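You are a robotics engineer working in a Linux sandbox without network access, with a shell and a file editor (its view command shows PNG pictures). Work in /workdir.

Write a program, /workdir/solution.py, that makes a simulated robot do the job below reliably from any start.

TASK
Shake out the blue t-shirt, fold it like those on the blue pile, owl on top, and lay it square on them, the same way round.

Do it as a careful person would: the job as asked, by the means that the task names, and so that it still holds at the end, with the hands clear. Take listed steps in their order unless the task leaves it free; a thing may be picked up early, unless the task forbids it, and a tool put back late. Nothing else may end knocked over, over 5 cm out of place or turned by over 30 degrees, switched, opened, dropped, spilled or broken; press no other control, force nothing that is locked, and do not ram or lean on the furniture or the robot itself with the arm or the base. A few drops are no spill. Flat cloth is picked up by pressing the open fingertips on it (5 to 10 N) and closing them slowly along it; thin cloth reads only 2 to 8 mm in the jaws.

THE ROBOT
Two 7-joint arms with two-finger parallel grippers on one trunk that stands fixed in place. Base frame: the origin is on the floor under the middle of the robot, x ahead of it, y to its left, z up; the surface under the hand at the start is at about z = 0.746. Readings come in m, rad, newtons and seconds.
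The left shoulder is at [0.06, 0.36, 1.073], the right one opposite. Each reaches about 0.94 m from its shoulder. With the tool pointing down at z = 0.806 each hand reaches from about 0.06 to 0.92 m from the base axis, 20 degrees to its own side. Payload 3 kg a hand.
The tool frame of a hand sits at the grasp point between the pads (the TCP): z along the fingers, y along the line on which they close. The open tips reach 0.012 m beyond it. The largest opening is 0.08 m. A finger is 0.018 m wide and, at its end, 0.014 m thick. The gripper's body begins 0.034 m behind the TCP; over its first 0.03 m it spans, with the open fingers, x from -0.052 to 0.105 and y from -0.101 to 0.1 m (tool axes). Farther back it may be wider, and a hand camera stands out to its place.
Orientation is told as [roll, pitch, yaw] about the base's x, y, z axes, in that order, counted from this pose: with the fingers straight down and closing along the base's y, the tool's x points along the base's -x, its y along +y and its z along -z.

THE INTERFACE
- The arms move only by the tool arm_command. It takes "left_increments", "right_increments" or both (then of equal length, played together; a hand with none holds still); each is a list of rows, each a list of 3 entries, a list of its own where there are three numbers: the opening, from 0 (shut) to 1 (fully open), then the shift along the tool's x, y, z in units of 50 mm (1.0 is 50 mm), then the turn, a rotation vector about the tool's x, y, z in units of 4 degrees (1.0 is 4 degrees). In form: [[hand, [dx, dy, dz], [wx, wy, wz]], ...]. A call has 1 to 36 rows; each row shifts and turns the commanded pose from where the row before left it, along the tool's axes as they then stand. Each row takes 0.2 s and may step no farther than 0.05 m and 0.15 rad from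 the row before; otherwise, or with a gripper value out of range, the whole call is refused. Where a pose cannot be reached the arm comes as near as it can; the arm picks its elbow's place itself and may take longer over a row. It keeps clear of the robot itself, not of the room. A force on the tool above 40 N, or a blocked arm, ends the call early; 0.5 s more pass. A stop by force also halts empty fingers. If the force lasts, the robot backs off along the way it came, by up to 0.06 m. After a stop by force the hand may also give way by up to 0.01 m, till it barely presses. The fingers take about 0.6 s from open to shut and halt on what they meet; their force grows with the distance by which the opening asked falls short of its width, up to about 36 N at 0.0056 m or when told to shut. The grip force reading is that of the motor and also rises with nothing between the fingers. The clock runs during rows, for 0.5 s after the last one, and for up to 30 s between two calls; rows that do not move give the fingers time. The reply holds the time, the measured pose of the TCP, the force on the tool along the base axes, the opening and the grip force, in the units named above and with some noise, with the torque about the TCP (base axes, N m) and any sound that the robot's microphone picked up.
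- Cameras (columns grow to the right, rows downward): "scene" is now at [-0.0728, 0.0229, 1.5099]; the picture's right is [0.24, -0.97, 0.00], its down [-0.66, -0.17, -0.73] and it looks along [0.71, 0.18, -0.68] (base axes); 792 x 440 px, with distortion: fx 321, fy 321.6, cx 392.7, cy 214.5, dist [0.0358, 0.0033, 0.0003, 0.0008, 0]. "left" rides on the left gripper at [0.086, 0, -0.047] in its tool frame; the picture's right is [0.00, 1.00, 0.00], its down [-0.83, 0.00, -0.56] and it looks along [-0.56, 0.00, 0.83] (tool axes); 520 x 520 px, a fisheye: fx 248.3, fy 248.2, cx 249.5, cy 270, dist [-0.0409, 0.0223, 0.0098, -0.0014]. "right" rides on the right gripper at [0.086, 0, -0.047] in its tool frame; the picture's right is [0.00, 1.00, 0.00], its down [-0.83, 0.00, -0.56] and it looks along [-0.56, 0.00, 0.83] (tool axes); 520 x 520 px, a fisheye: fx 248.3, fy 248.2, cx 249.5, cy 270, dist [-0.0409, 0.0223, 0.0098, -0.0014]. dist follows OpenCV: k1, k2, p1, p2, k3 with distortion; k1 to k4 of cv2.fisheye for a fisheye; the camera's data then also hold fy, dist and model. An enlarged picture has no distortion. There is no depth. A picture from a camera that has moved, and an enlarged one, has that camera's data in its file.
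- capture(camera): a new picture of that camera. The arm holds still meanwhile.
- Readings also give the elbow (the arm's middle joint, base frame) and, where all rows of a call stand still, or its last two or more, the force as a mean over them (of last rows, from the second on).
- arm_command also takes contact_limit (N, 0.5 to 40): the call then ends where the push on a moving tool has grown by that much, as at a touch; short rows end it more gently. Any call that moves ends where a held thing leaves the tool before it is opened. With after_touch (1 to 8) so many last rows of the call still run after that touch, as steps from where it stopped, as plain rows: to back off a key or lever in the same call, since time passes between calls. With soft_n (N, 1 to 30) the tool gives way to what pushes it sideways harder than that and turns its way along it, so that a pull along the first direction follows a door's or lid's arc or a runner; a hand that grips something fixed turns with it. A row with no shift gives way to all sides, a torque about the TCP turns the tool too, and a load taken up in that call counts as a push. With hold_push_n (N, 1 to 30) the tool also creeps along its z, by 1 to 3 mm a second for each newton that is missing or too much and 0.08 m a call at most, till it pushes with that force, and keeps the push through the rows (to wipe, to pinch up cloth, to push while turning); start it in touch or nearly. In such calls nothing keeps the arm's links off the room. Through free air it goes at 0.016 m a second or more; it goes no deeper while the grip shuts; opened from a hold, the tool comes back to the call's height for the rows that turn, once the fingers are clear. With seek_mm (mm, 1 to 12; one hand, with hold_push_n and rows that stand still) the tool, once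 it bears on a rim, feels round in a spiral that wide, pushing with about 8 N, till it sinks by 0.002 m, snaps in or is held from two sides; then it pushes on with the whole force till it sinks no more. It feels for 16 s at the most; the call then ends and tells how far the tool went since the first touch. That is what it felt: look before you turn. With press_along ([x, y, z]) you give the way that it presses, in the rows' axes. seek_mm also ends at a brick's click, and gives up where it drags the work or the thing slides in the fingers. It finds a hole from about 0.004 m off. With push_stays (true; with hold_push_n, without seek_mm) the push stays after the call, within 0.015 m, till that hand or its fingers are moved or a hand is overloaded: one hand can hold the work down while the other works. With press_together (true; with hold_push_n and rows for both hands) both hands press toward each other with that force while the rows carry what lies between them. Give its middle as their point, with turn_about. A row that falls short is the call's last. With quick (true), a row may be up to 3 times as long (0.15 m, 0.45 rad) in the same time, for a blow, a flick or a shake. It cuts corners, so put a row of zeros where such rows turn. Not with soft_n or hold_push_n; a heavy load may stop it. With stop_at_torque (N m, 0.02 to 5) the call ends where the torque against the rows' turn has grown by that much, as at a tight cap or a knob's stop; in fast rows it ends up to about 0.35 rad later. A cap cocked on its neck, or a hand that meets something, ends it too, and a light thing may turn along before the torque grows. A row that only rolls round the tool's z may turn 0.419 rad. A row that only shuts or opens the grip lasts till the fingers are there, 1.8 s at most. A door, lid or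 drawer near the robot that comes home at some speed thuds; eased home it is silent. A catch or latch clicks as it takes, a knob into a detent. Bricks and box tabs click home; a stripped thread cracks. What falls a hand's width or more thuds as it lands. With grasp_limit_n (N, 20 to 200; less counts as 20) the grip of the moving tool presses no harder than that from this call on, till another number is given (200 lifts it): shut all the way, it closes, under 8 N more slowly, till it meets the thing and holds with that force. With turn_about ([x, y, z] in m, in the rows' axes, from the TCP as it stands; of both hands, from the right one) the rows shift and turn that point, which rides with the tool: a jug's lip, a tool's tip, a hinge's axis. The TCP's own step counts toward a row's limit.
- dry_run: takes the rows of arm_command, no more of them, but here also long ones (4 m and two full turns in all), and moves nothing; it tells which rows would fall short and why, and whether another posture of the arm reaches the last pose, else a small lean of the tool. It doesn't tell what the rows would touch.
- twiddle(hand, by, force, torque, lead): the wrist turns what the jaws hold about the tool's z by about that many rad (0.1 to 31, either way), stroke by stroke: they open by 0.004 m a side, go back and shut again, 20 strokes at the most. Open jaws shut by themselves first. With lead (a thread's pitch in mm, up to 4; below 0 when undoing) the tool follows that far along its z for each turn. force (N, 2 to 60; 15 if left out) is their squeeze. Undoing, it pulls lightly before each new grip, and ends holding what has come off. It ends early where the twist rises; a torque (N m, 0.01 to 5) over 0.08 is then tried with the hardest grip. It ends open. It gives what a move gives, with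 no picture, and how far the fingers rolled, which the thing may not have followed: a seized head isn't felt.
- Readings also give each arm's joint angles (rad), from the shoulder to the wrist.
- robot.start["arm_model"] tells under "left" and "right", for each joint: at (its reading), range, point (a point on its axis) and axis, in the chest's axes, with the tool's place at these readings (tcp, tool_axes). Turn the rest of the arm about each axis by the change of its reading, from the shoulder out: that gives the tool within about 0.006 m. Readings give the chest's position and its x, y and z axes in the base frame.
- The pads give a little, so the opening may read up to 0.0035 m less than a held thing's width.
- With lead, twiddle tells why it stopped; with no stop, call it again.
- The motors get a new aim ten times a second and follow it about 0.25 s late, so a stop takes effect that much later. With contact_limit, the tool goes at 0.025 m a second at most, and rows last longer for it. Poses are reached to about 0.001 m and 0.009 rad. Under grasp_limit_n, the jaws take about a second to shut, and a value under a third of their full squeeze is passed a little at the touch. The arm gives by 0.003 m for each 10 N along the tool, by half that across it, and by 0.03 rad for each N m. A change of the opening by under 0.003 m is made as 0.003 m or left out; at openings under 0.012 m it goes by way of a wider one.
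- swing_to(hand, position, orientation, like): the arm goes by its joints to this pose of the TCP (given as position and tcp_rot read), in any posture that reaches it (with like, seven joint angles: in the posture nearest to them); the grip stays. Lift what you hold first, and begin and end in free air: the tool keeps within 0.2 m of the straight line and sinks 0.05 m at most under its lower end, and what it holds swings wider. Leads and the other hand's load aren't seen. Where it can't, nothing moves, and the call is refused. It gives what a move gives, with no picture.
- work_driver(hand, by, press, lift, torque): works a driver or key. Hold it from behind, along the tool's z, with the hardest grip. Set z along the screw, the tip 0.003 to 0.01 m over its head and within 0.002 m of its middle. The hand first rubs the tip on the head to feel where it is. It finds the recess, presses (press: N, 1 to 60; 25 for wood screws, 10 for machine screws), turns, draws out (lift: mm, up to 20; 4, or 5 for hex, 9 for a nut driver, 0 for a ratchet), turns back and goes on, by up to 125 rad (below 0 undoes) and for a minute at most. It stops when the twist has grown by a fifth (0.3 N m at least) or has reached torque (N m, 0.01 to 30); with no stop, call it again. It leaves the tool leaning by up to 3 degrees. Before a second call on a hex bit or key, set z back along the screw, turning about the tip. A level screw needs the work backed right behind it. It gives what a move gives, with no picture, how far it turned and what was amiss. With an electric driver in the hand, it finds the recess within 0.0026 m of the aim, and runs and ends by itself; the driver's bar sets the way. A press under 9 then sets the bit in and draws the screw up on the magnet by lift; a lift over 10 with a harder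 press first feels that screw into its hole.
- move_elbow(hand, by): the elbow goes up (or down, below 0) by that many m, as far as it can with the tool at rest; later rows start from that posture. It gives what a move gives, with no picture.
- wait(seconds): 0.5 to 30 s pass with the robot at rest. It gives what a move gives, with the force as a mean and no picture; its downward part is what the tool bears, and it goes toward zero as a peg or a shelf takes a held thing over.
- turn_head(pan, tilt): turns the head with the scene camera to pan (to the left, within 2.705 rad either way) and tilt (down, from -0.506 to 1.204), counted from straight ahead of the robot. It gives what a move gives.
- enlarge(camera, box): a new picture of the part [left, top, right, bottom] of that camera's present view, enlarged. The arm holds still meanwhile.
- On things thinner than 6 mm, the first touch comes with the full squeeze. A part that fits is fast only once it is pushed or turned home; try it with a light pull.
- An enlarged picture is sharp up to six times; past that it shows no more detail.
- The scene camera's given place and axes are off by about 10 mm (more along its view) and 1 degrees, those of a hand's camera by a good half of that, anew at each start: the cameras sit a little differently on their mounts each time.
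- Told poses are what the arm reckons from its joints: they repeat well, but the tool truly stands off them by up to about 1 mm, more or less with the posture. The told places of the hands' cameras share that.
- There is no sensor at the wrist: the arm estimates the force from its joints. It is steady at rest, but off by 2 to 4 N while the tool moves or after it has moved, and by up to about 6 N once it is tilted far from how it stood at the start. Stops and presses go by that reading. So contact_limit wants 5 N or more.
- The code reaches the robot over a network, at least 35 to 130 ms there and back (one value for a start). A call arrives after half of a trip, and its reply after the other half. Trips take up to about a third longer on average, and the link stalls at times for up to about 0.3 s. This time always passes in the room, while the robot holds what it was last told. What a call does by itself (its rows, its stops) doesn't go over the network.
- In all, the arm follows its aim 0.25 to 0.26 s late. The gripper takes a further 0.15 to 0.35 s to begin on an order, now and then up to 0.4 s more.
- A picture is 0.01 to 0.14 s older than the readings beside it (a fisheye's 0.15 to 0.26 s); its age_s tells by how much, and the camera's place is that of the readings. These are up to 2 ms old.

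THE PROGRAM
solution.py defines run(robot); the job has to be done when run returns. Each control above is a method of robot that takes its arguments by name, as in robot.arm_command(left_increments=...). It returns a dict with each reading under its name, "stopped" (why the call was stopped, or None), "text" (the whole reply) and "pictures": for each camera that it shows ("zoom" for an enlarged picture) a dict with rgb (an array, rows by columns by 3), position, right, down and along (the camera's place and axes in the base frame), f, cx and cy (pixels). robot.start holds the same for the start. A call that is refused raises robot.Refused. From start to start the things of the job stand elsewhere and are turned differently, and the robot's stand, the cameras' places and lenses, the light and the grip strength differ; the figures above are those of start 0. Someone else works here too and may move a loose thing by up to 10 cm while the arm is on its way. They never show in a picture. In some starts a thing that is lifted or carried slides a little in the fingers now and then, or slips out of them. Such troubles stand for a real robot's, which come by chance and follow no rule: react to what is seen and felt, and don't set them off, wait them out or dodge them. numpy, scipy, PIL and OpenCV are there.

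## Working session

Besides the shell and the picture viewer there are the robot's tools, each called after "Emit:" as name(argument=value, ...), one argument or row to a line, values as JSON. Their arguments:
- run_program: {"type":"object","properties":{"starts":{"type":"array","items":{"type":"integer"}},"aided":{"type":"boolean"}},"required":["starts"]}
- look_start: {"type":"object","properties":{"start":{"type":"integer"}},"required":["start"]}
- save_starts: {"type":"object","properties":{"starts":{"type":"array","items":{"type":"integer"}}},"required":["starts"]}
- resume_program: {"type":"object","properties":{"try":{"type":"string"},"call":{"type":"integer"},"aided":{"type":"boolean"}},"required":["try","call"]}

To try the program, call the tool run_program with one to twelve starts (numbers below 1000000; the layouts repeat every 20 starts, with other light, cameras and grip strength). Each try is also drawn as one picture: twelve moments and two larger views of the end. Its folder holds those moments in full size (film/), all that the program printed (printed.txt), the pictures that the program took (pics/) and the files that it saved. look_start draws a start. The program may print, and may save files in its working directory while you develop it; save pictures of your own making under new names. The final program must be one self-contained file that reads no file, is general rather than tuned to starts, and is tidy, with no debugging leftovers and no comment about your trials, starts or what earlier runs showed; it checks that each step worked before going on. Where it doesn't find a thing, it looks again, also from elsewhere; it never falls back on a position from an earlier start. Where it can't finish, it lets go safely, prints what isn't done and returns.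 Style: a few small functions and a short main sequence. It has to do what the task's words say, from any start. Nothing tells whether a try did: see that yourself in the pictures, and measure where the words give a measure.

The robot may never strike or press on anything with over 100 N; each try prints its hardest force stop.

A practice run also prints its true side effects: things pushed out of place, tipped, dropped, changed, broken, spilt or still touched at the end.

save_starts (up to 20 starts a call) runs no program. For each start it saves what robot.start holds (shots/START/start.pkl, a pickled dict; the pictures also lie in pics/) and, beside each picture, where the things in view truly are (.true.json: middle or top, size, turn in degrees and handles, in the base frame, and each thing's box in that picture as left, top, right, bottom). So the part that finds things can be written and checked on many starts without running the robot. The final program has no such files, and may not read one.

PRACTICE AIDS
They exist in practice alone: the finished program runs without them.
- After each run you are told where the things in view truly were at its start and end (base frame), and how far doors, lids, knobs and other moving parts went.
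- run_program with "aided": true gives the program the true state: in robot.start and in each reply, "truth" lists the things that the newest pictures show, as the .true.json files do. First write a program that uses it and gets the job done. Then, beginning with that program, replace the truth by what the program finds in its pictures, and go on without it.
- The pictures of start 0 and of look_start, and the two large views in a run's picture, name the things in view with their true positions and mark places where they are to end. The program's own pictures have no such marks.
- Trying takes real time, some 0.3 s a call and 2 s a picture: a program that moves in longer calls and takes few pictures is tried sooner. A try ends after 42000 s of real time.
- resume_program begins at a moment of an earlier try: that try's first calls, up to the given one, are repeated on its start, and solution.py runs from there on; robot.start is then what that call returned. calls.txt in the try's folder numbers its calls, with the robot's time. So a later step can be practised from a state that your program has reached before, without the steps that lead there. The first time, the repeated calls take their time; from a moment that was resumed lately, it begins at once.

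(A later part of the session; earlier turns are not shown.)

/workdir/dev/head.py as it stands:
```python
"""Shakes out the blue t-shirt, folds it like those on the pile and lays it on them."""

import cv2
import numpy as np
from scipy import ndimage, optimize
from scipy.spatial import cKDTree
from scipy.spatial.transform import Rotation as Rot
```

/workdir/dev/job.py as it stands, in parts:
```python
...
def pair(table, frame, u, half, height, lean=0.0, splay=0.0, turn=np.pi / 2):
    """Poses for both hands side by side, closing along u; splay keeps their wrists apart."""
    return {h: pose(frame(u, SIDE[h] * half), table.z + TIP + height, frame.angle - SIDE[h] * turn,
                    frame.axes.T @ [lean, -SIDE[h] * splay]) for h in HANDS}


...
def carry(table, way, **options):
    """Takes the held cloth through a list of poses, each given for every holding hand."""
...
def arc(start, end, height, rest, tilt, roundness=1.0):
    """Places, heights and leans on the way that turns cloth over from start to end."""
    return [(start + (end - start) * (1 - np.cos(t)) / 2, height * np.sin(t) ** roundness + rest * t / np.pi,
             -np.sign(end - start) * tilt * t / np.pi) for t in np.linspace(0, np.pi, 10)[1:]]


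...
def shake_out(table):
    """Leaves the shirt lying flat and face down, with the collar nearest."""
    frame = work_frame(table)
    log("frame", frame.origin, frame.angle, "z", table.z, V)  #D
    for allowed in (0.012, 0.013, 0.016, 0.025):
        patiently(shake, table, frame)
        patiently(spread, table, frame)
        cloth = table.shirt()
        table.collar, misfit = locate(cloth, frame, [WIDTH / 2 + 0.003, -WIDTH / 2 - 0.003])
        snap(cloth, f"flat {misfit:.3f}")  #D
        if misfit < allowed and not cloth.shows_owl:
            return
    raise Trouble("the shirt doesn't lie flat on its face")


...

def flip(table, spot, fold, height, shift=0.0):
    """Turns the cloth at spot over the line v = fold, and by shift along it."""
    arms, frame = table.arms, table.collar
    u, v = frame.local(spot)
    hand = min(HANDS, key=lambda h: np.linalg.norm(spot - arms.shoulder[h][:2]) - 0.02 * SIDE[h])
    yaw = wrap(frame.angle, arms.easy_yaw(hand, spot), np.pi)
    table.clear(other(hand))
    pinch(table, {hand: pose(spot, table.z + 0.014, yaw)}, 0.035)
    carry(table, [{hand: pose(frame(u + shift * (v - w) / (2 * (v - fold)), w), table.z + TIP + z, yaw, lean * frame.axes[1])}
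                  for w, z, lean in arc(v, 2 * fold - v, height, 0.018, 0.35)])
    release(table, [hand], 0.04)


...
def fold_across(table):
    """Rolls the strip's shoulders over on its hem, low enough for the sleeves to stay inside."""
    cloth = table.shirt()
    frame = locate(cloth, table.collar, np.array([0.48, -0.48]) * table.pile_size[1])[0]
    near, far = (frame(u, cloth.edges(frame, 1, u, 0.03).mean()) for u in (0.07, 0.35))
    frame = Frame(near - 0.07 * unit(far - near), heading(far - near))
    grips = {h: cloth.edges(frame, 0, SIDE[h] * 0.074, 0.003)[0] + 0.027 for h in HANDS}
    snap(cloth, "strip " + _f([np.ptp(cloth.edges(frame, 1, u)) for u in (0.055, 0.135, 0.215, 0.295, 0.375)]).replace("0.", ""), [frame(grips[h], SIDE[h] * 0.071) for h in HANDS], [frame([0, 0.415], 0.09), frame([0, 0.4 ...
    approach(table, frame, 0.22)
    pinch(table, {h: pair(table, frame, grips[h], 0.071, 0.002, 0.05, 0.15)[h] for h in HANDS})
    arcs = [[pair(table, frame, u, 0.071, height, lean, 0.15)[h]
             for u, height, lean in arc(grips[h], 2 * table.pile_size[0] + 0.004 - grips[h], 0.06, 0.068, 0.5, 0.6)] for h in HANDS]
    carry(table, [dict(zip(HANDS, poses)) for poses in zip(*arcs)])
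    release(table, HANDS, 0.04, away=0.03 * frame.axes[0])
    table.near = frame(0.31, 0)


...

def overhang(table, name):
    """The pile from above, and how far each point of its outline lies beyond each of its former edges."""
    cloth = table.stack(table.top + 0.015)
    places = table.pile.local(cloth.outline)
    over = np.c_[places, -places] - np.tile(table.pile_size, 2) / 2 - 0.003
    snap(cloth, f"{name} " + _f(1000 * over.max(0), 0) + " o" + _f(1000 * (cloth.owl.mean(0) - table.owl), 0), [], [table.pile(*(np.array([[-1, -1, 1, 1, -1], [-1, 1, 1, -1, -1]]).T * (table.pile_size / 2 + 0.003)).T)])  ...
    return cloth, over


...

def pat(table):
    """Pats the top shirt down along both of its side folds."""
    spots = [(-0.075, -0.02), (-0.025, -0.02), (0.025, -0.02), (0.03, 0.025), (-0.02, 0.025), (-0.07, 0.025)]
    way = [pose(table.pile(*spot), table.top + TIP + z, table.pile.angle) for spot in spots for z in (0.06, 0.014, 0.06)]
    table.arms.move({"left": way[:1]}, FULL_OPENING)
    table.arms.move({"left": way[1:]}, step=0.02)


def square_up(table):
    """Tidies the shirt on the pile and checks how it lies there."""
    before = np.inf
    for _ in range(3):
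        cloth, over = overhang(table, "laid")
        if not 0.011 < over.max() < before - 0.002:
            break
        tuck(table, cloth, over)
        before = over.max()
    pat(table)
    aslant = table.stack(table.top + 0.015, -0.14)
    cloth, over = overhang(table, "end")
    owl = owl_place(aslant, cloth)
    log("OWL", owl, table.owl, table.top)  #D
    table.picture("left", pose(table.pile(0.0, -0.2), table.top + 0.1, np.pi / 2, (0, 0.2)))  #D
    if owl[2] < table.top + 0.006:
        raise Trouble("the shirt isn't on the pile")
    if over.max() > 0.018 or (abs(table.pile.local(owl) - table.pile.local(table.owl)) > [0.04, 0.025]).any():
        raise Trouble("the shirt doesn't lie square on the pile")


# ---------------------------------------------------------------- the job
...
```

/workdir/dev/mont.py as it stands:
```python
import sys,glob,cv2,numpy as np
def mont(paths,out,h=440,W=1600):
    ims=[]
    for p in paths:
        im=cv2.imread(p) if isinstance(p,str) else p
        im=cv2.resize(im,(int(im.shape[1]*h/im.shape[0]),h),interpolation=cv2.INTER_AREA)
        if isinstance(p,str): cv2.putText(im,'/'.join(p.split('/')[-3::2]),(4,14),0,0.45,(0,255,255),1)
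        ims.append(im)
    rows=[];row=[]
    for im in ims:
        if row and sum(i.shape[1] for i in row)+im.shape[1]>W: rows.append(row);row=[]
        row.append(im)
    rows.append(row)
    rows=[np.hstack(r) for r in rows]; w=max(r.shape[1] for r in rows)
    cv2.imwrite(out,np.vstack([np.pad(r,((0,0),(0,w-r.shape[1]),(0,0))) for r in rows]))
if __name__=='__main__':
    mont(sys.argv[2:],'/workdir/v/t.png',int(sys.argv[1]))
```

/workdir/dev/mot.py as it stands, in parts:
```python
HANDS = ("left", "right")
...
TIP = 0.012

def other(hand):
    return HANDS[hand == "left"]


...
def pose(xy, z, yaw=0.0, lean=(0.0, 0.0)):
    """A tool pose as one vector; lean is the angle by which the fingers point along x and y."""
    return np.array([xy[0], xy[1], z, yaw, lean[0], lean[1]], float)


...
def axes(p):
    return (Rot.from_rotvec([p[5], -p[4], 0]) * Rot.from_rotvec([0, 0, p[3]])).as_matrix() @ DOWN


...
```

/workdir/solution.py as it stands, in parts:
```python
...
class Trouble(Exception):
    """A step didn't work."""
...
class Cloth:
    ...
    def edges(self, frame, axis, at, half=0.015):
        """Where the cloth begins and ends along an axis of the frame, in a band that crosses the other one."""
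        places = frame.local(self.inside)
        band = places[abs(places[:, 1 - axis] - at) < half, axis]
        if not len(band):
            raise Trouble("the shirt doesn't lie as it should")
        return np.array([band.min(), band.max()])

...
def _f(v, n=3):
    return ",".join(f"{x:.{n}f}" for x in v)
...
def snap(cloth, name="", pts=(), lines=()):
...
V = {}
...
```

View /workdir/v/t.png

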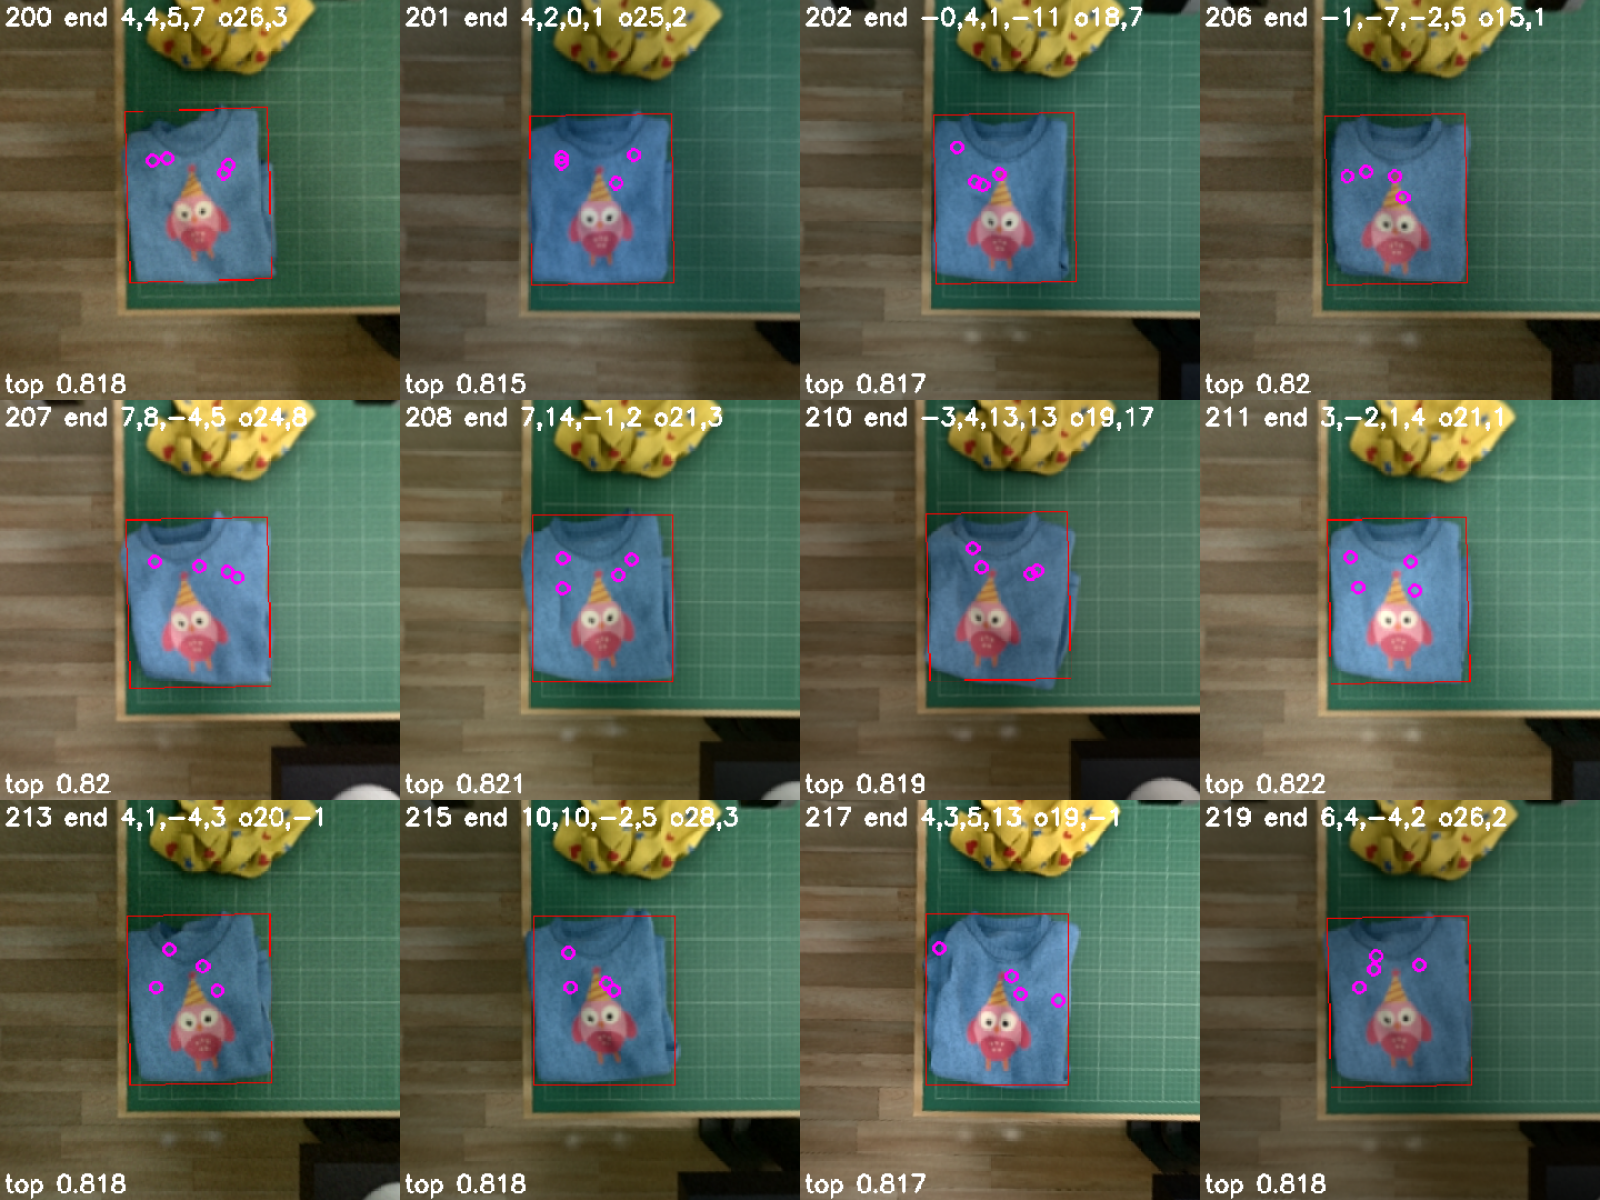

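```bash
cd /workdir/dev && python3 - <<'EOF'
import glob,cv2,re
from mont import mont
ims=[]
for d in ['057_start200','057_start206','049_start197','057_start201']:
    ims+=[cv2.imread(f) for f in sorted(glob.glob(f'../runs/{d}/snap*.png')) if re.search('lay1|flat',f)]
mont(ims,'/workdir/v/t.png',268,1620)
EOF
```

```text
(no output)
```

View /workdir/v/t.png

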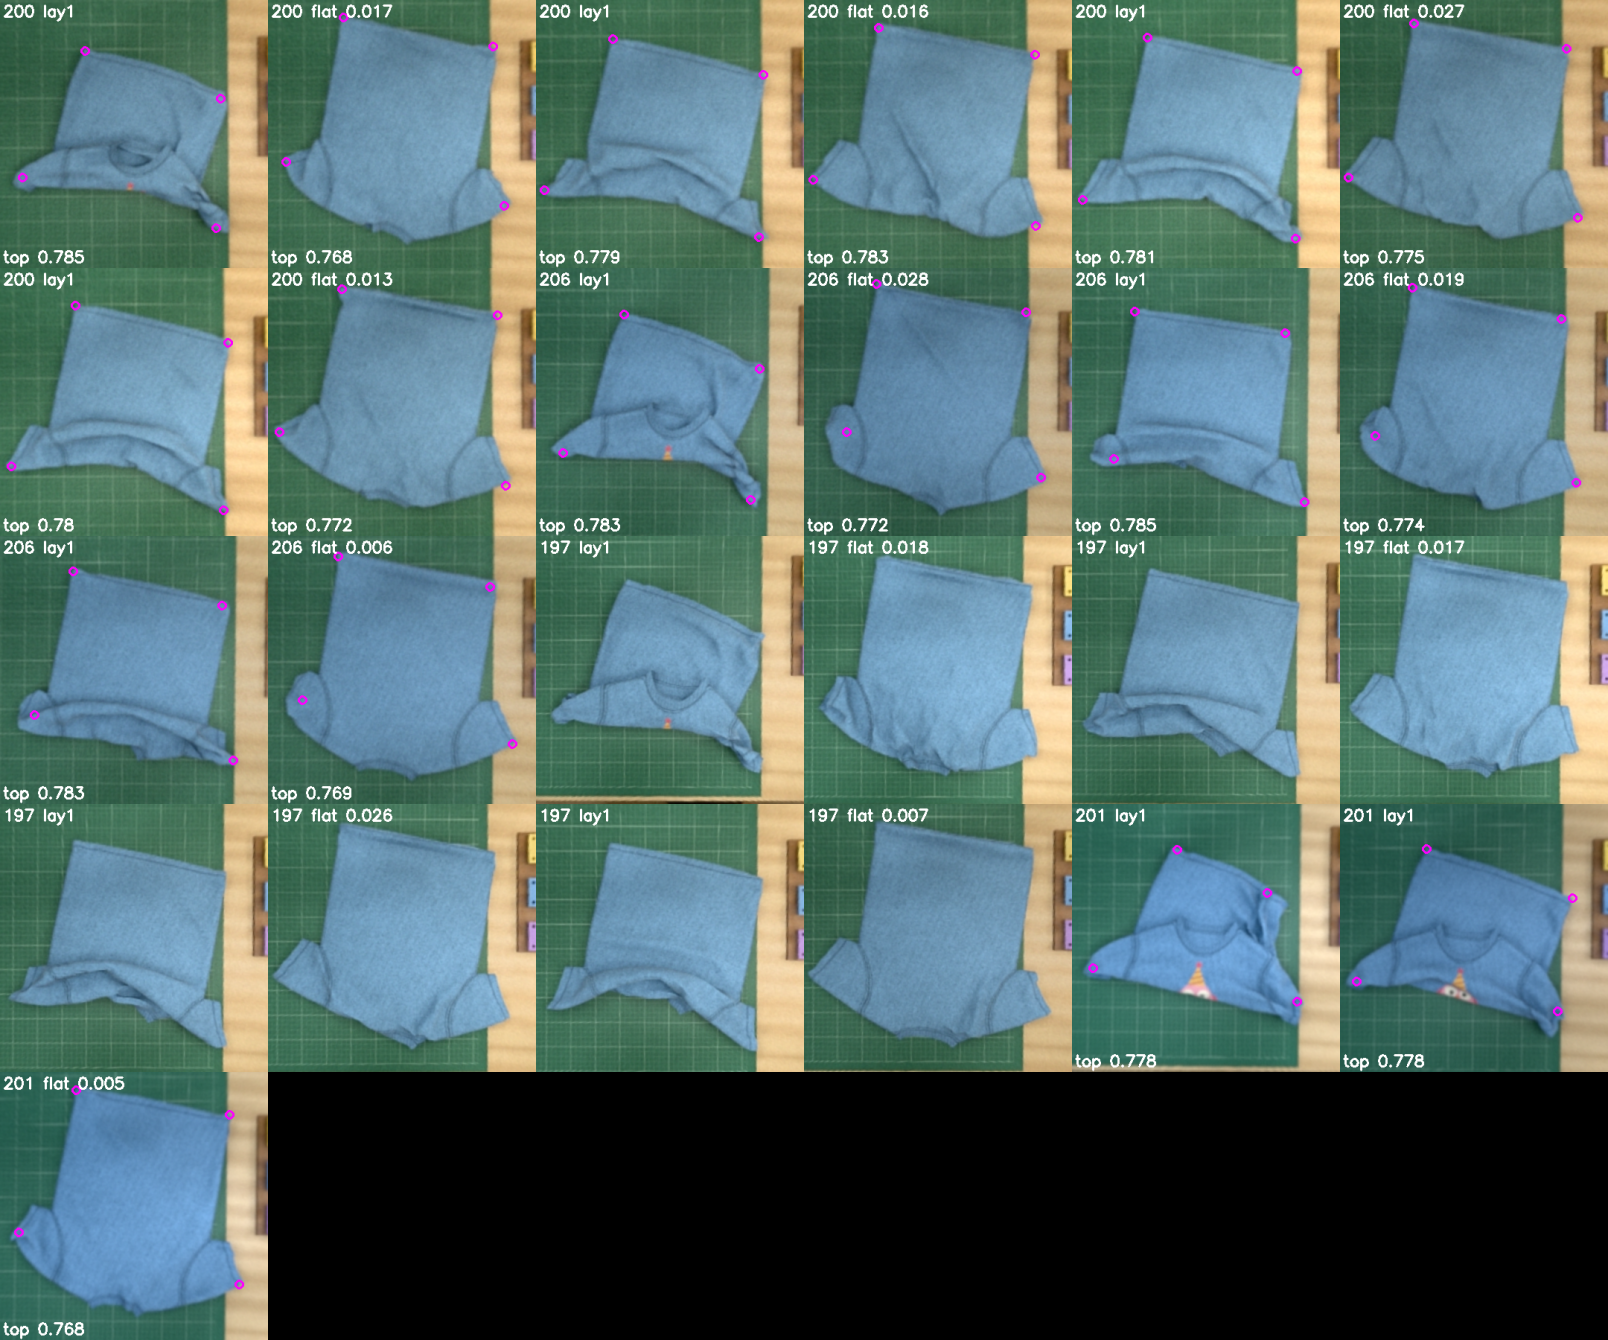

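```bash
cd /workdir/dev && python3 - <<'EOF'
s=open('job.py').read()
s=s.replace("(0.012, 0.013, 0.016, 0.025)","(0.012, 0.012, 0.012, 0.014, 0.016, 0.02)")
s=s.replace("def overhang(table, name):","def overhang(table):").replace('overhang(table, "laid")','overhang(table)').replace('overhang(table, "end")','overhang(table)')
s=s.replace('''    snap(cloth, f"{name} " + _f(1000''','''    snap(cloth, V.get("name", "laid") + " " + _f(1000''')
s=s.replace("    pat(table)\n","    pat(table)\n    V[\"name\"] = \"end\"  #D\n")
open('job.py','w').write(s)
EOF
cat > final.sh <<'EOF'
#!/bin/bash
cd /workdir/dev
cat head.py mot.py vis.py see.py unf.py job.py | grep -v '#D$' > /workdir/solution.py
python3 -m py_compile /workdir/solution.py && echo built
EOF
chmod +x final.sh; ./final.sh; wc -l ../solution.py; awk 'length>120{print FILENAME":"FNR": "$0}' ../solution.py; python3 -m pyflakes ../solution.py 2>&1 | head
```

```text
built
874 ../solution.py
../solution.py:152:             rows = int(np.ceil(max(max(np.linalg.norm(d[:3]) / step, np.linalg.norm(d[3:]) / 0.135, 1) for d in shifts.values())))
../solution.py:651:     carry(table, [pair(table, frame, u, half + 0.005, height) for u, height in ((0.39, 0.34), (0.06, 0.02))], gently=True)
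../solution.py:666:     way = (0.02, 0, 0.28), (0.04, sway, 0.27), (0.08, -0.07, 0.26), (0.14, 0.05, 0.24), (0.3, 0, 0.12), (0.395, 0, 0.012)
../solution.py:695:     carry(table, [{hand: pose(frame(u + shift * (v - w) / (2 * (v - fold)), w), table.z + TIP + z, yaw, lean * frame.axes[1])}
../solution.py:731:              for u, height, lean in arc(grips[h], 2 * table.pile_size[0] + 0.004 - grips[h], 0.06, 0.068, 0.5, 0.6)] for h in HANDS]
../solution.py:814:     way = (depth + 0.03, 0.08), (depth + 0.03, -0.015), (0.018, 0.002), (0.009 - min(depth, 0.02), 0.007), (0.03, 0.02), (0.03, 0.08)
../solution.py:823:     way = [pose(table.pile(*spot), table.top + TIP + z, table.pile.angle) for spot in spots for z in (0.06, 0.014, 0.06)]
python3.13: No module named pyflakes
```

```bash
cd /workdir/dev && python3 - <<'EOF'
def sub(f,pairs):
    s=open(f).read()
    for a,b in pairs:
        assert s.count(a)==1,(f,a)
        s=s.replace(a,b)
    open(f,'w').write(s)
sub('mot.py',[('''            rows = int(np.ceil(max(max(np.linalg.norm(d[:3]) / step, np.linalg.norm(d[3:]) / 0.135, 1) for d in shifts.values())))
''','''            lengths = [max(np.linalg.norm(d[:3]) / step, np.linalg.norm(d[3:]) / 0.135) for d in shifts.values()]
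            rows = int(np.ceil(max(1, *lengths)))
'''),('''def other(hand):''','''# ---------------------------------------------------------------- the arms

def other(hand):''')])
sub('job.py',[
('''    carry(table, [pair(table, frame, u, half + 0.005, height) for u, height in ((0.39, 0.34), (0.06, 0.02))], gently=True)
''','''    way_down = (0.39, 0.34), (0.06, 0.02)
    carry(table, [pair(table, frame, u, half + 0.005, height) for u, height in way_down], gently=True)
'''),
('''    way = (0.02, 0, 0.28), (0.04, sway, 0.27), (0.08, -0.07, 0.26), (0.14, 0.05, 0.24), (0.3, 0, 0.12), (0.395, 0, 0.012)
''','''    way = [(0.02, 0, 0.28), (0.04, sway, 0.27), (0.08, -0.07, 0.26), (0.14, 0.05, 0.24),
           (0.3, 0, 0.12), (0.395, 0, 0.012)]
'''),
('''    carry(table, [{hand: pose(frame(u + shift * (v - w) / (2 * (v - fold)), w), table.z + TIP + z, yaw, lean * frame.axes[1])}
                  for w, z, lean in arc(v, 2 * fold - v, height, 0.018, 0.35)])
''','''    slant = shift / (2 * (v - crease))
    carry(table, [{hand: pose(frame(u + slant * (v - w), w), table.z + TIP + z, yaw, lean * frame.axes[1])}
                  for w, z, lean in arc(v, 2 * crease - v, height, 0.018, 0.35)])
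'''),
('''def flip(table, spot, fold, height, shift=0.0):
    """Turns the cloth at spot over the line v = fold, and by shift along it."""''','''def flip(table, spot, crease, height, shift=0.0):
    """Turns the cloth at spot over the line v = crease, and by shift along it."""'''),
('''    arcs = [[pair(table, frame, u, 0.071, height, lean, 0.15)[h]
             for u, height, lean in arc(grips[h], 2 * table.pile_size[0] + 0.004 - grips[h], 0.06, 0.068, 0.5, 0.6)] for h in HANDS]
''','''    crease = table.pile_size[0] + 0.002
    arcs = [[pair(table, frame, u, 0.071, height, lean, 0.15)[h]
             for u, height, lean in arc(grips[h], 2 * crease - grips[h], 0.06, 0.068, 0.5, 0.6)] for h in HANDS]
'''),
('''    way = (depth + 0.03, 0.08), (depth + 0.03, -0.015), (0.018, 0.002), (0.009 - min(depth, 0.02), 0.007), (0.03, 0.02), (0.03, 0.08)
''','''    way = [(depth + 0.03, 0.08), (depth + 0.03, -0.015), (0.018, 0.002), (0.009 - min(depth, 0.02), 0.007),
           (0.03, 0.02), (0.03, 0.08)]
'''),
('''    way = [pose(table.pile(*spot), table.top + TIP + z, table.pile.angle) for spot in spots for z in (0.06, 0.014, 0.06)]
''','''    way = [pose(table.pile(*spot), table.top + TIP + z, table.pile.angle)
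           for spot in spots for z in (0.06, 0.014, 0.06)]
'''),
('''        raise Trouble("the shirt doesn't lie square on the pile")
''','''        raise Trouble("the shirt doesn't lie square on the pile")
    print(f"The shirt lies on the pile, owl on top, at most {1000 * max(over.max(), 0):.0f} mm over its edges.")
'''),
('''            break
        _pickle''','''            return
        _pickle'''),
])
EOF
./final.sh; awk 'length>120{print FNR}' ../solution.py; grep -nE "\b(log|snap|_f|V|_pickle|truth|open)\(|\bV\b|truth" ../solution.py; sed -n 1,30p ../solution.py; sed -n '520,900p' ../solution.py
```

```text
built
229:        red, green, blue = np.moveaxis(np.log(cv2.GaussianBlur(self.rgb, (0, 0), 0.7) + 4), -1, 0)
233:        glaring = blue > np.log(240)
251:        light = np.log(self.rgb[..., 0] + 4)
"""Shakes out the blue t-shirt, folds it like those on the pile and lays it on them."""

import cv2
import numpy as np
from scipy import ndimage, optimize
from scipy.spatial import cKDTree
from scipy.spatial.transform import Rotation as Rot

HANDS = ("left", "right")
SIDE = {"left": 1, "right": -1}
DOWN = np.diag([-1.0, 1.0, -1.0])
FULL_OPENING = 0.08
TIP = 0.012


# ---------------------------------------------------------------- the arms

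def other(hand):
    return HANDS[hand == "left"]


def unit(v):
    v = np.asarray(v, float)
    return v / max(np.linalg.norm(v), 1e-9)


def heading(v):
    return np.arctan2(v[1], v[0])


def pair(table, frame, u, half, height, lean=0.0, splay=0.0, turn=np.pi / 2):
    """Poses for both hands side by side, closing along u; splay keeps their wrists apart."""
    return {h: pose(frame(u, SIDE[h] * half), table.z + TIP + height, frame.angle - SIDE[h] * turn,
                    frame.axes.T @ [lean, -SIDE[h] * splay]) for h in HANDS}


def approach(table, frame, u):
    """Brings both hands over the shirt, well apart."""
    table.arms.move({h: [p] for h, p in pair(table, frame, u, 0.2, 0.22, turn=1.0).items()})
    for hand in HANDS:
        table.arms.untwist(hand)


def pinch(table, spots, opening=0.045, inward=None):
    """Presses the open fingers on the cloth and closes them; with inward, the outer one sweeps an edge in."""
    arms, hands = table.arms, list(spots)
    ways = {h: [at_height(arms.at(h), max(arms.at(h)[2], table.z + 0.14)), at_height(p, table.z + 0.15),
                at_height(p, p[2] + 0.03), at_height(p, p[2] + 0.01)] for h, p in spots.items()}
    if not arms.move(ways, opening):
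        raise Miss("the hands didn't get to the shirt")
    arms.press(hands)
    if inward is not None:
        arms.move({h: [at_height(arms.at(h), max(arms.at(h)[2], p[2]))] for h, p in spots.items()})
        arms.sweep(hands, 0.014, inward)
    arms.grip(hands, 0.0)
    if not all(map(arms.holds, hands)):
        raise Miss("the fingers didn't catch the cloth")


def carry(table, way, **options):
    """Takes the held cloth through a list of poses, each given for every holding hand."""
    hands = list(way[0])
    arrived = table.arms.move({h: [p[h] for p in way] for h in hands}, **options)
    if not all(map(table.arms.holds, hands)):
        raise Trouble("the shirt slipped out of the fingers")
    if not arrived:
        raise Trouble("the hands didn't get through with the shirt")


def release(table, hands, opening=0.045, inward=None, away=(0.0, 0.0)):
    """Opens the fingers, draws them away level and lifts them; two hands also make room for each other."""
    arms = table.arms
    if inward is None:
        arms.grip(hands, opening)
    else:
        arms.sweep(hands, opening, inward)
    between = (arms.at(hands[0]) - arms.at(hands[-1]))[:2]
    apart = unit(between) * max(0.3 - np.linalg.norm(between), 0) / 2
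    arms.move({h: [arms.at(h) + np.r_[away + share * SIDE[h] * apart, z, 0, 0, 0]
                   for share, z in ((0, 0.005), (0, 0.06), (1, 0.11))] for h in hands})


def let_go(table):
    """Sets down whatever the hands hold and lifts them off it."""
    arms = table.arms
    lowered = {h: [at_height(arms.at(h), min(arms.at(h)[2], table.z + 0.09))] for h in HANDS if arms.holds(h)}
    if lowered:
        arms.move(lowered, step=0.03)
    release(table, HANDS)


def patiently(step, table, *arguments):
    """Runs a step, and again from its first look if the fingers miss."""
    for _ in range(3):
        try:
            return step(table, *arguments)
        except Miss as miss:
            trouble = miss
            let_go(table)
    raise Trouble(str(trouble))


def arc(start, end, height, rest, tilt, roundness=1.0):
    """Places, heights and leans on the way that turns cloth over from start to end."""
    return [(start + (end - start) * (1 - np.cos(t)) / 2, height * np.sin(t) ** roundness + rest * t / np.pi,
             -np.sign(end - start) * tilt * t / np.pi) for t in np.linspace(0, np.pi, 10)[1:]]


# ---------------------------------------------------------------- shaking out

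def work_frame(table):
    """Where the collar is to lie and which way the hem, so that both hands reach all of the shirt."""
    collar = np.array([max(table.front + 0.06, 0.345), max(table.right + 0.22, 0.0)])
    reach = np.linalg.norm(collar + [0.39, -0.07] - table.arms.shoulder["right"][:2])
    return Frame(collar, -np.clip((reach - 0.79) / 0.27, 0, 0.2))


def fetch(table, cloth, spot, out):
    """The left hand brings an end of the heap within reach of the right one."""
    arms = table.arms
    away = spot - arms.shoulder["right"][:2]
    goal = spot - unit(away) * max(np.linalg.norm(away) - 0.76, 0.06)
    yaw, turn = wrap(out, arms.easy_yaw("left", spot), np.pi), wrap(heading(goal - cloth.middle) - out)
    table.clear("right")
    pinch(table, {"left": pose(spot, table.z + 0.01, yaw)})
    carry(table, [{"left": pose(spot + 0.005 * along(out), table.z + 0.04, yaw)},
                  {"left": pose((spot + goal) / 2 + 0.01 * along(out), table.z + 0.04, yaw + turn / 2)},
                  {"left": pose(goal, table.z + 0.022, yaw + turn)}])
    release(table, ["left"])


def take_sleeves(table, frame):
    """Lifts the shirt by the ends of its sleeves; gives half the span to which it may be stretched."""
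    arms = table.arms
    cloth = table.shirt(0.33)
    ends = sleeve_ends(cloth, frame)
    leftward = ends[1] - cloth.middle
    for fetched in range(4):
        right, left = map(cloth.grip_at, ends)
        out = heading(ends[0] - ends[1])
        if np.linalg.norm(right - arms.shoulder["right"][:2]) < 0.8:
            break
        if fetched == 3:
            raise Trouble("the shirt lies out of the right hand's reach")
        fetch(table, cloth, right, out)
        cloth = table.shirt(0.33)
        end = cloth.outermost(leftward)
        ends = max(cloth.outline, key=lambda p: np.linalg.norm(p - end)), end
    spots = {"right": pose(right, table.z + 0.01, wrap(out + np.pi, arms.easy_yaw("right", right))),
             "left": pose(left, table.z + 0.01, wrap(out, arms.easy_yaw("left", left)))}
    arms.move({h: [p + np.r_[-SIDE[h] * 0.08 * along(out), 0.21, 0, 0, 0]] for h, p in spots.items()})
    pinch(table, spots)
    half = min(np.linalg.norm(left - right) / 2, 0.2) if cloth.area > 0.06 else 0.2
    outward = np.clip(half - np.linalg.norm(left - right) / 2, 0, 0.04) * along(out)
    carry(table, [{h: arms.at(h) + np.r_[-SIDE[h] * outward, 0.15, 0, 0, 0] for h in HANDS}])
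    return half


def shake(table, frame):
    """Shakes the shirt by its sleeves and lays it down towards the robot."""
    half = take_sleeves(table, frame)
    carry(table, [pair(table, frame, 0.3, half, 0.4)], gently=True)
    shakes = np.repeat([(0.32, 0.51), (0.28, 0.38), (0.32, 0.51), (0.3, 0.38)], 2, axis=0)
    carry(table, [pair(table, frame, u, half, height) for u, height in shakes], quick=True, step=0.145)
    way_down = (0.39, 0.34), (0.06, 0.02)
    carry(table, [pair(table, frame, u, half + 0.005, height) for u, height in way_down], gently=True)
    release(table, HANDS, 0.05)
    table.near = frame(0.2, 0)


def spread(table, frame):
    """Lifts the shirt by the corners of its hem and draws it out flat, swaying it to free the sleeves."""
    cloth = table.shirt()
    left, right = hem_corners(cloth, frame.angle)
    hem, half = Frame((left + right) / 2, heading(left - right) - np.pi / 2), np.linalg.norm(left - right) / 2 - 0.015
    pinch(table, pair(table, hem, -0.01, half, -0.002))
    half = np.clip(WIDTH / 2 - 0.015, half, half + 0.01)
    carry(table, [pair(table, frame, u, half, height) for u, height in ((0.28, 0.12), (0.12, 0.3))])
    carry(table, [pair(table, frame, -0.04, half, 0.44)], gently=True)
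    sway = min(frame.local(table.pile.origin)[1] - 0.35, 0.12)
    way = [(0.02, 0, 0.28), (0.04, sway, 0.27), (0.08, -0.07, 0.26), (0.14, 0.05, 0.24),
           (0.3, 0, 0.12), (0.395, 0, 0.012)]
    carry(table, [pair(table, Frame(frame(0, v), frame.angle), u, half, height) for u, v, height in way], step=0.035)
    release(table, HANDS)
    table.near = frame(0.2, 0)


def shake_out(table):
    """Leaves the shirt lying flat and face down, with the collar nearest."""
    frame = work_frame(table)
    for allowed in (0.012, 0.012, 0.012, 0.014, 0.016, 0.02):
        patiently(shake, table, frame)
        patiently(spread, table, frame)
        cloth = table.shirt()
        table.collar, misfit = locate(cloth, frame, [WIDTH / 2 + 0.003, -WIDTH / 2 - 0.003])
        if misfit < allowed and not cloth.shows_owl:
            return
    raise Trouble("the shirt doesn't lie flat on its face")


# ---------------------------------------------------------------- folding

def flip(table, spot, crease, height, shift=0.0):
    """Turns the cloth at spot over the line v = crease, and by shift along it."""
    arms, frame = table.arms, table.collar
    u, v = frame.local(spot)
    hand = min(HANDS, key=lambda h: np.linalg.norm(spot - arms.shoulder[h][:2]) - 0.02 * SIDE[h])
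    yaw = wrap(frame.angle, arms.easy_yaw(hand, spot), np.pi)
    table.clear(other(hand))
    pinch(table, {hand: pose(spot, table.z + 0.014, yaw)}, 0.035)
    slant = shift / (2 * (v - crease))
    carry(table, [{hand: pose(frame(u + slant * (v - w), w), table.z + TIP + z, yaw, lean * frame.axes[1])}
                  for w, z, lean in arc(v, 2 * crease - v, height, 0.018, 0.35)])
    release(table, [hand], 0.04)


def fold_side(table, side, opposite):
    """Turns in the sleeve and the hem's corner of one side; the other side's edge lies at v = opposite."""
    half = table.pile_size[1] / 2
    crease = half + (0.006 if side > 0 else 0.001)
    for _ in range(5):
        cloth = table.shirt()
        table.collar = locate(cloth, table.collar, [opposite])[0]
        u, out = (table.collar.local(cloth.outline) * [1, side]).T
        wide = out > half + 0.016
        if not wide.any():
            return
        sleeve = (out[u < 0.2] > half + 0.043).any()
        zone = u < 0.2 if sleeve else u > 0.36 if wide[u > 0.36].any() else wide
        spot = cloth.grip_at(np.median(cloth.outline[zone & (out > out[zone].max() - 0.004)], axis=0))
        if sleeve:
            flip(table, spot, side * crease, 0.55 * (side * table.collar.local(spot)[1] - crease))
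        else:
            flip(table, spot, side * (half - 0.012), 0.07, 0.01)
    raise Trouble("a side of the shirt didn't stay folded")


def fold_across(table):
    """Rolls the strip's shoulders over on its hem, low enough for the sleeves to stay inside."""
    cloth = table.shirt()
    frame = locate(cloth, table.collar, np.array([0.48, -0.48]) * table.pile_size[1])[0]
    near, far = (frame(u, cloth.edges(frame, 1, u, 0.03).mean()) for u in (0.07, 0.35))
    frame = Frame(near - 0.07 * unit(far - near), heading(far - near))
    grips = {h: cloth.edges(frame, 0, SIDE[h] * 0.074, 0.003)[0] + 0.027 for h in HANDS}
    approach(table, frame, 0.22)
    pinch(table, {h: pair(table, frame, grips[h], 0.071, 0.002, 0.05, 0.15)[h] for h in HANDS})
    crease = table.pile_size[0] + 0.002
    arcs = [[pair(table, frame, u, 0.071, height, lean, 0.15)[h]
             for u, height, lean in arc(grips[h], 2 * crease - grips[h], 0.06, 0.068, 0.5, 0.6)] for h in HANDS]
    carry(table, [dict(zip(HANDS, poses)) for poses in zip(*arcs)])
    release(table, HANDS, 0.04, away=0.03 * frame.axes[0])
    table.near = frame(0.31, 0)


def packet(table):
    """The folded shirt as it lies on the mat, its frame and its size."""
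    cloth = table.shirt(0.3, 0.016)
    if not cloth.shows_owl or cloth.squareness() < 0.75:
        raise Trouble("the folded shirt isn't square with its owl on top")
    return cloth, *cloth.rectangle(heading(cloth.middle - cloth.owl.mean(0)))


def pull_near(table):
    """Draws the folded shirt by the corners of its fold into line with the pile, which smooths it."""
    _, frame, size = packet(table)
    turn = np.clip(wrap(table.pile.angle - frame.angle), -0.6, 0.6)
    goal = Frame([table.pile.origin[0] + 0.01, max(table.right + 0.12, 0.1)], frame.angle + turn)
    u, half = 0.016 - size[0] / 2, max(size[1] / 2 - 0.022, 0.068)
    approach(table, frame, 0)
    pinch(table, pair(table, frame, u, half, 0.008, 0, 0.15), 0.055)
    carry(table, [pair(table, frame, u, half, 0.02, 0, 0.15), pair(table, goal, u, half, 0.015, 0, 0.15)], step=0.03)
    release(table, HANDS, 0.055)
    table.near = goal.origin


def open_collar(table):
    """Brushes the collar open if it lies turned back, which leaves the shirt short above the owl."""
    wanted = table.pile_size[0] / 2 - table.pile.local(table.owl)[0]
    for allowed in (0.027, 0.032, 0.036):
        cloth, frame, size = packet(table)
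        owl = Frame(cloth.owl.mean(0), frame.angle)
        if np.mean([cloth.edges(owl, 0, v, 0.01)[1] for v in (-0.05, 0.05)]) > wanted - allowed:
            return
        way = (-0.01, 0.1), (-0.01, 0.04), (size[0] / 2 + 0.02, 0.04), (size[0] / 2 + 0.02, 0.1)
        poses = [pose(frame(u, 0), table.z + TIP + z, frame.angle, 0.3 * frame.axes[0]) for u, z in way]
        table.arms.move({"left": poses}, 0.06, step=0.025)
    raise Trouble("the collar doesn't show")


def fold(table):
    """Folds the sides in and the shoulders over, so that the owl comes to lie on top."""
    patiently(fold_side, table, 1, -WIDTH / 2 - 0.002)
    patiently(fold_side, table, -1, table.pile_size[1] / 2 - 0.004)
    patiently(fold_across, table)
    patiently(pull_near, table)
    patiently(open_collar, table)


# ---------------------------------------------------------------- stacking

def lay_on_pile(table):
    """Scoops up the folded shirt's left edge and draws it over the pile, slowly enough to leave that in place."""
    def hand(on, v, z, lean=-0.12):
        return {"left": pose(on(u, v), z + TIP, on.angle, lean * on.axes[1])}

    table.measure_pile()
    cloth, frame, size = packet(table)
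    pile, top, side = Frame(table.pile(0.005, 0), table.pile.angle + 0.025), table.top, -table.pile_size[1] / 2
    u = 0.103 - size[0] / 2
    inner = cloth.edges(frame, 1, u)[1] - 0.052
    pinch(table, hand(frame, inner + 0.035, table.z + 0.006), 0.068, -frame.axes[1])
    carry(table, [hand(frame, inner + 0.01, table.z + 0.04), hand(pile, side - 0.13, table.z + 0.04)], step=0.025)
    way = hand(pile, side - 0.04, top + 0.068), hand(pile, 0, top + 0.08), hand(pile, inner + 0.015, top + 0.012, 0)
    carry(table, way, step=0.005)
    release(table, ["left"], 0.068, -pile.axes[1])


def overhang(table):
    """The pile from above, and how far each point of its outline lies beyond each of its former edges."""
    cloth = table.stack(table.top + 0.015)
    places = table.pile.local(cloth.outline)
    over = np.c_[places, -places] - np.tile(table.pile_size, 2) / 2 - 0.003
    return cloth, over


def tuck(table, cloth, over):
    """Pushes the part that stands out most back over the pile."""
    side = over.max(0).argmax()
    depth, out = over[:, side].max(), along(table.pile.angle + side * np.pi / 2)
    spot = (cloth.outline - over[:, side, None] * out)[over[:, side] > depth - 0.008].mean(0)
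    yaw = wrap(heading(-out), table.arms.easy_yaw("left", spot))
    way = [(depth + 0.03, 0.08), (depth + 0.03, -0.015), (0.018, 0.002), (0.009 - min(depth, 0.02), 0.007),
           (0.03, 0.02), (0.03, 0.08)]
    poses = [pose(spot + gap * out, table.top + TIP + z, yaw, -0.3 * out) for gap, z in way]
    table.arms.move({"left": poses[:1]}, 0.04)
    table.arms.move({"left": poses[1:]}, step=0.012)


def pat(table):
    """Pats the top shirt down along both of its side folds."""
    spots = [(-0.075, -0.02), (-0.025, -0.02), (0.025, -0.02), (0.03, 0.025), (-0.02, 0.025), (-0.07, 0.025)]
    way = [pose(table.pile(*spot), table.top + TIP + z, table.pile.angle)
           for spot in spots for z in (0.06, 0.014, 0.06)]
    table.arms.move({"left": way[:1]}, FULL_OPENING)
    table.arms.move({"left": way[1:]}, step=0.02)


def square_up(table):
    """Tidies the shirt on the pile and checks how it lies there."""
    before = np.inf
    for _ in range(3):
        cloth, over = overhang(table)
        if not 0.011 < over.max() < before - 0.002:
            break
        tuck(table, cloth, over)
        before = over.max()
    pat(table)
    aslant = table.stack(table.top + 0.015, -0.14)
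    cloth, over = overhang(table)
    owl = owl_place(aslant, cloth)
    if owl[2] < table.top + 0.006:
        raise Trouble("the shirt isn't on the pile")
    if over.max() > 0.018 or (abs(table.pile.local(owl) - table.pile.local(table.owl)) > [0.04, 0.025]).any():
        raise Trouble("the shirt doesn't lie square on the pile")
    print(f"The shirt lies on the pile, owl on top, at most {1000 * max(over.max(), 0):.0f} mm over its edges.")


# ---------------------------------------------------------------- the job

JOB = (("finding the shirt and the pile", [Table.explore], 2),
       ("shaking out and folding the shirt", [shake_out, fold], 3),
       ("laying the shirt on the pile", [lay_on_pile], 4),
       ("squaring the shirt up", [square_up], 1))


def attempt(table, steps, tries):
    """Runs the steps in turn, all over again after a trouble; gives the last trouble if it never works."""
    for _ in range(tries):
        try:
            for step in steps:
                step(table)
            return None
        except (Trouble, table.arms.robot.Refused) as error:
            trouble = error
            let_go(table)
    return trouble


def run(robot):
    table = Table(Arms(robot))
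    for done, (_, steps, tries) in enumerate(JOB):
        trouble = attempt(table, steps, tries)
        if trouble:
            print(f"Not done: {', '.join(name for name, _, _ in JOB[done:])} ({trouble}).")
            return
```

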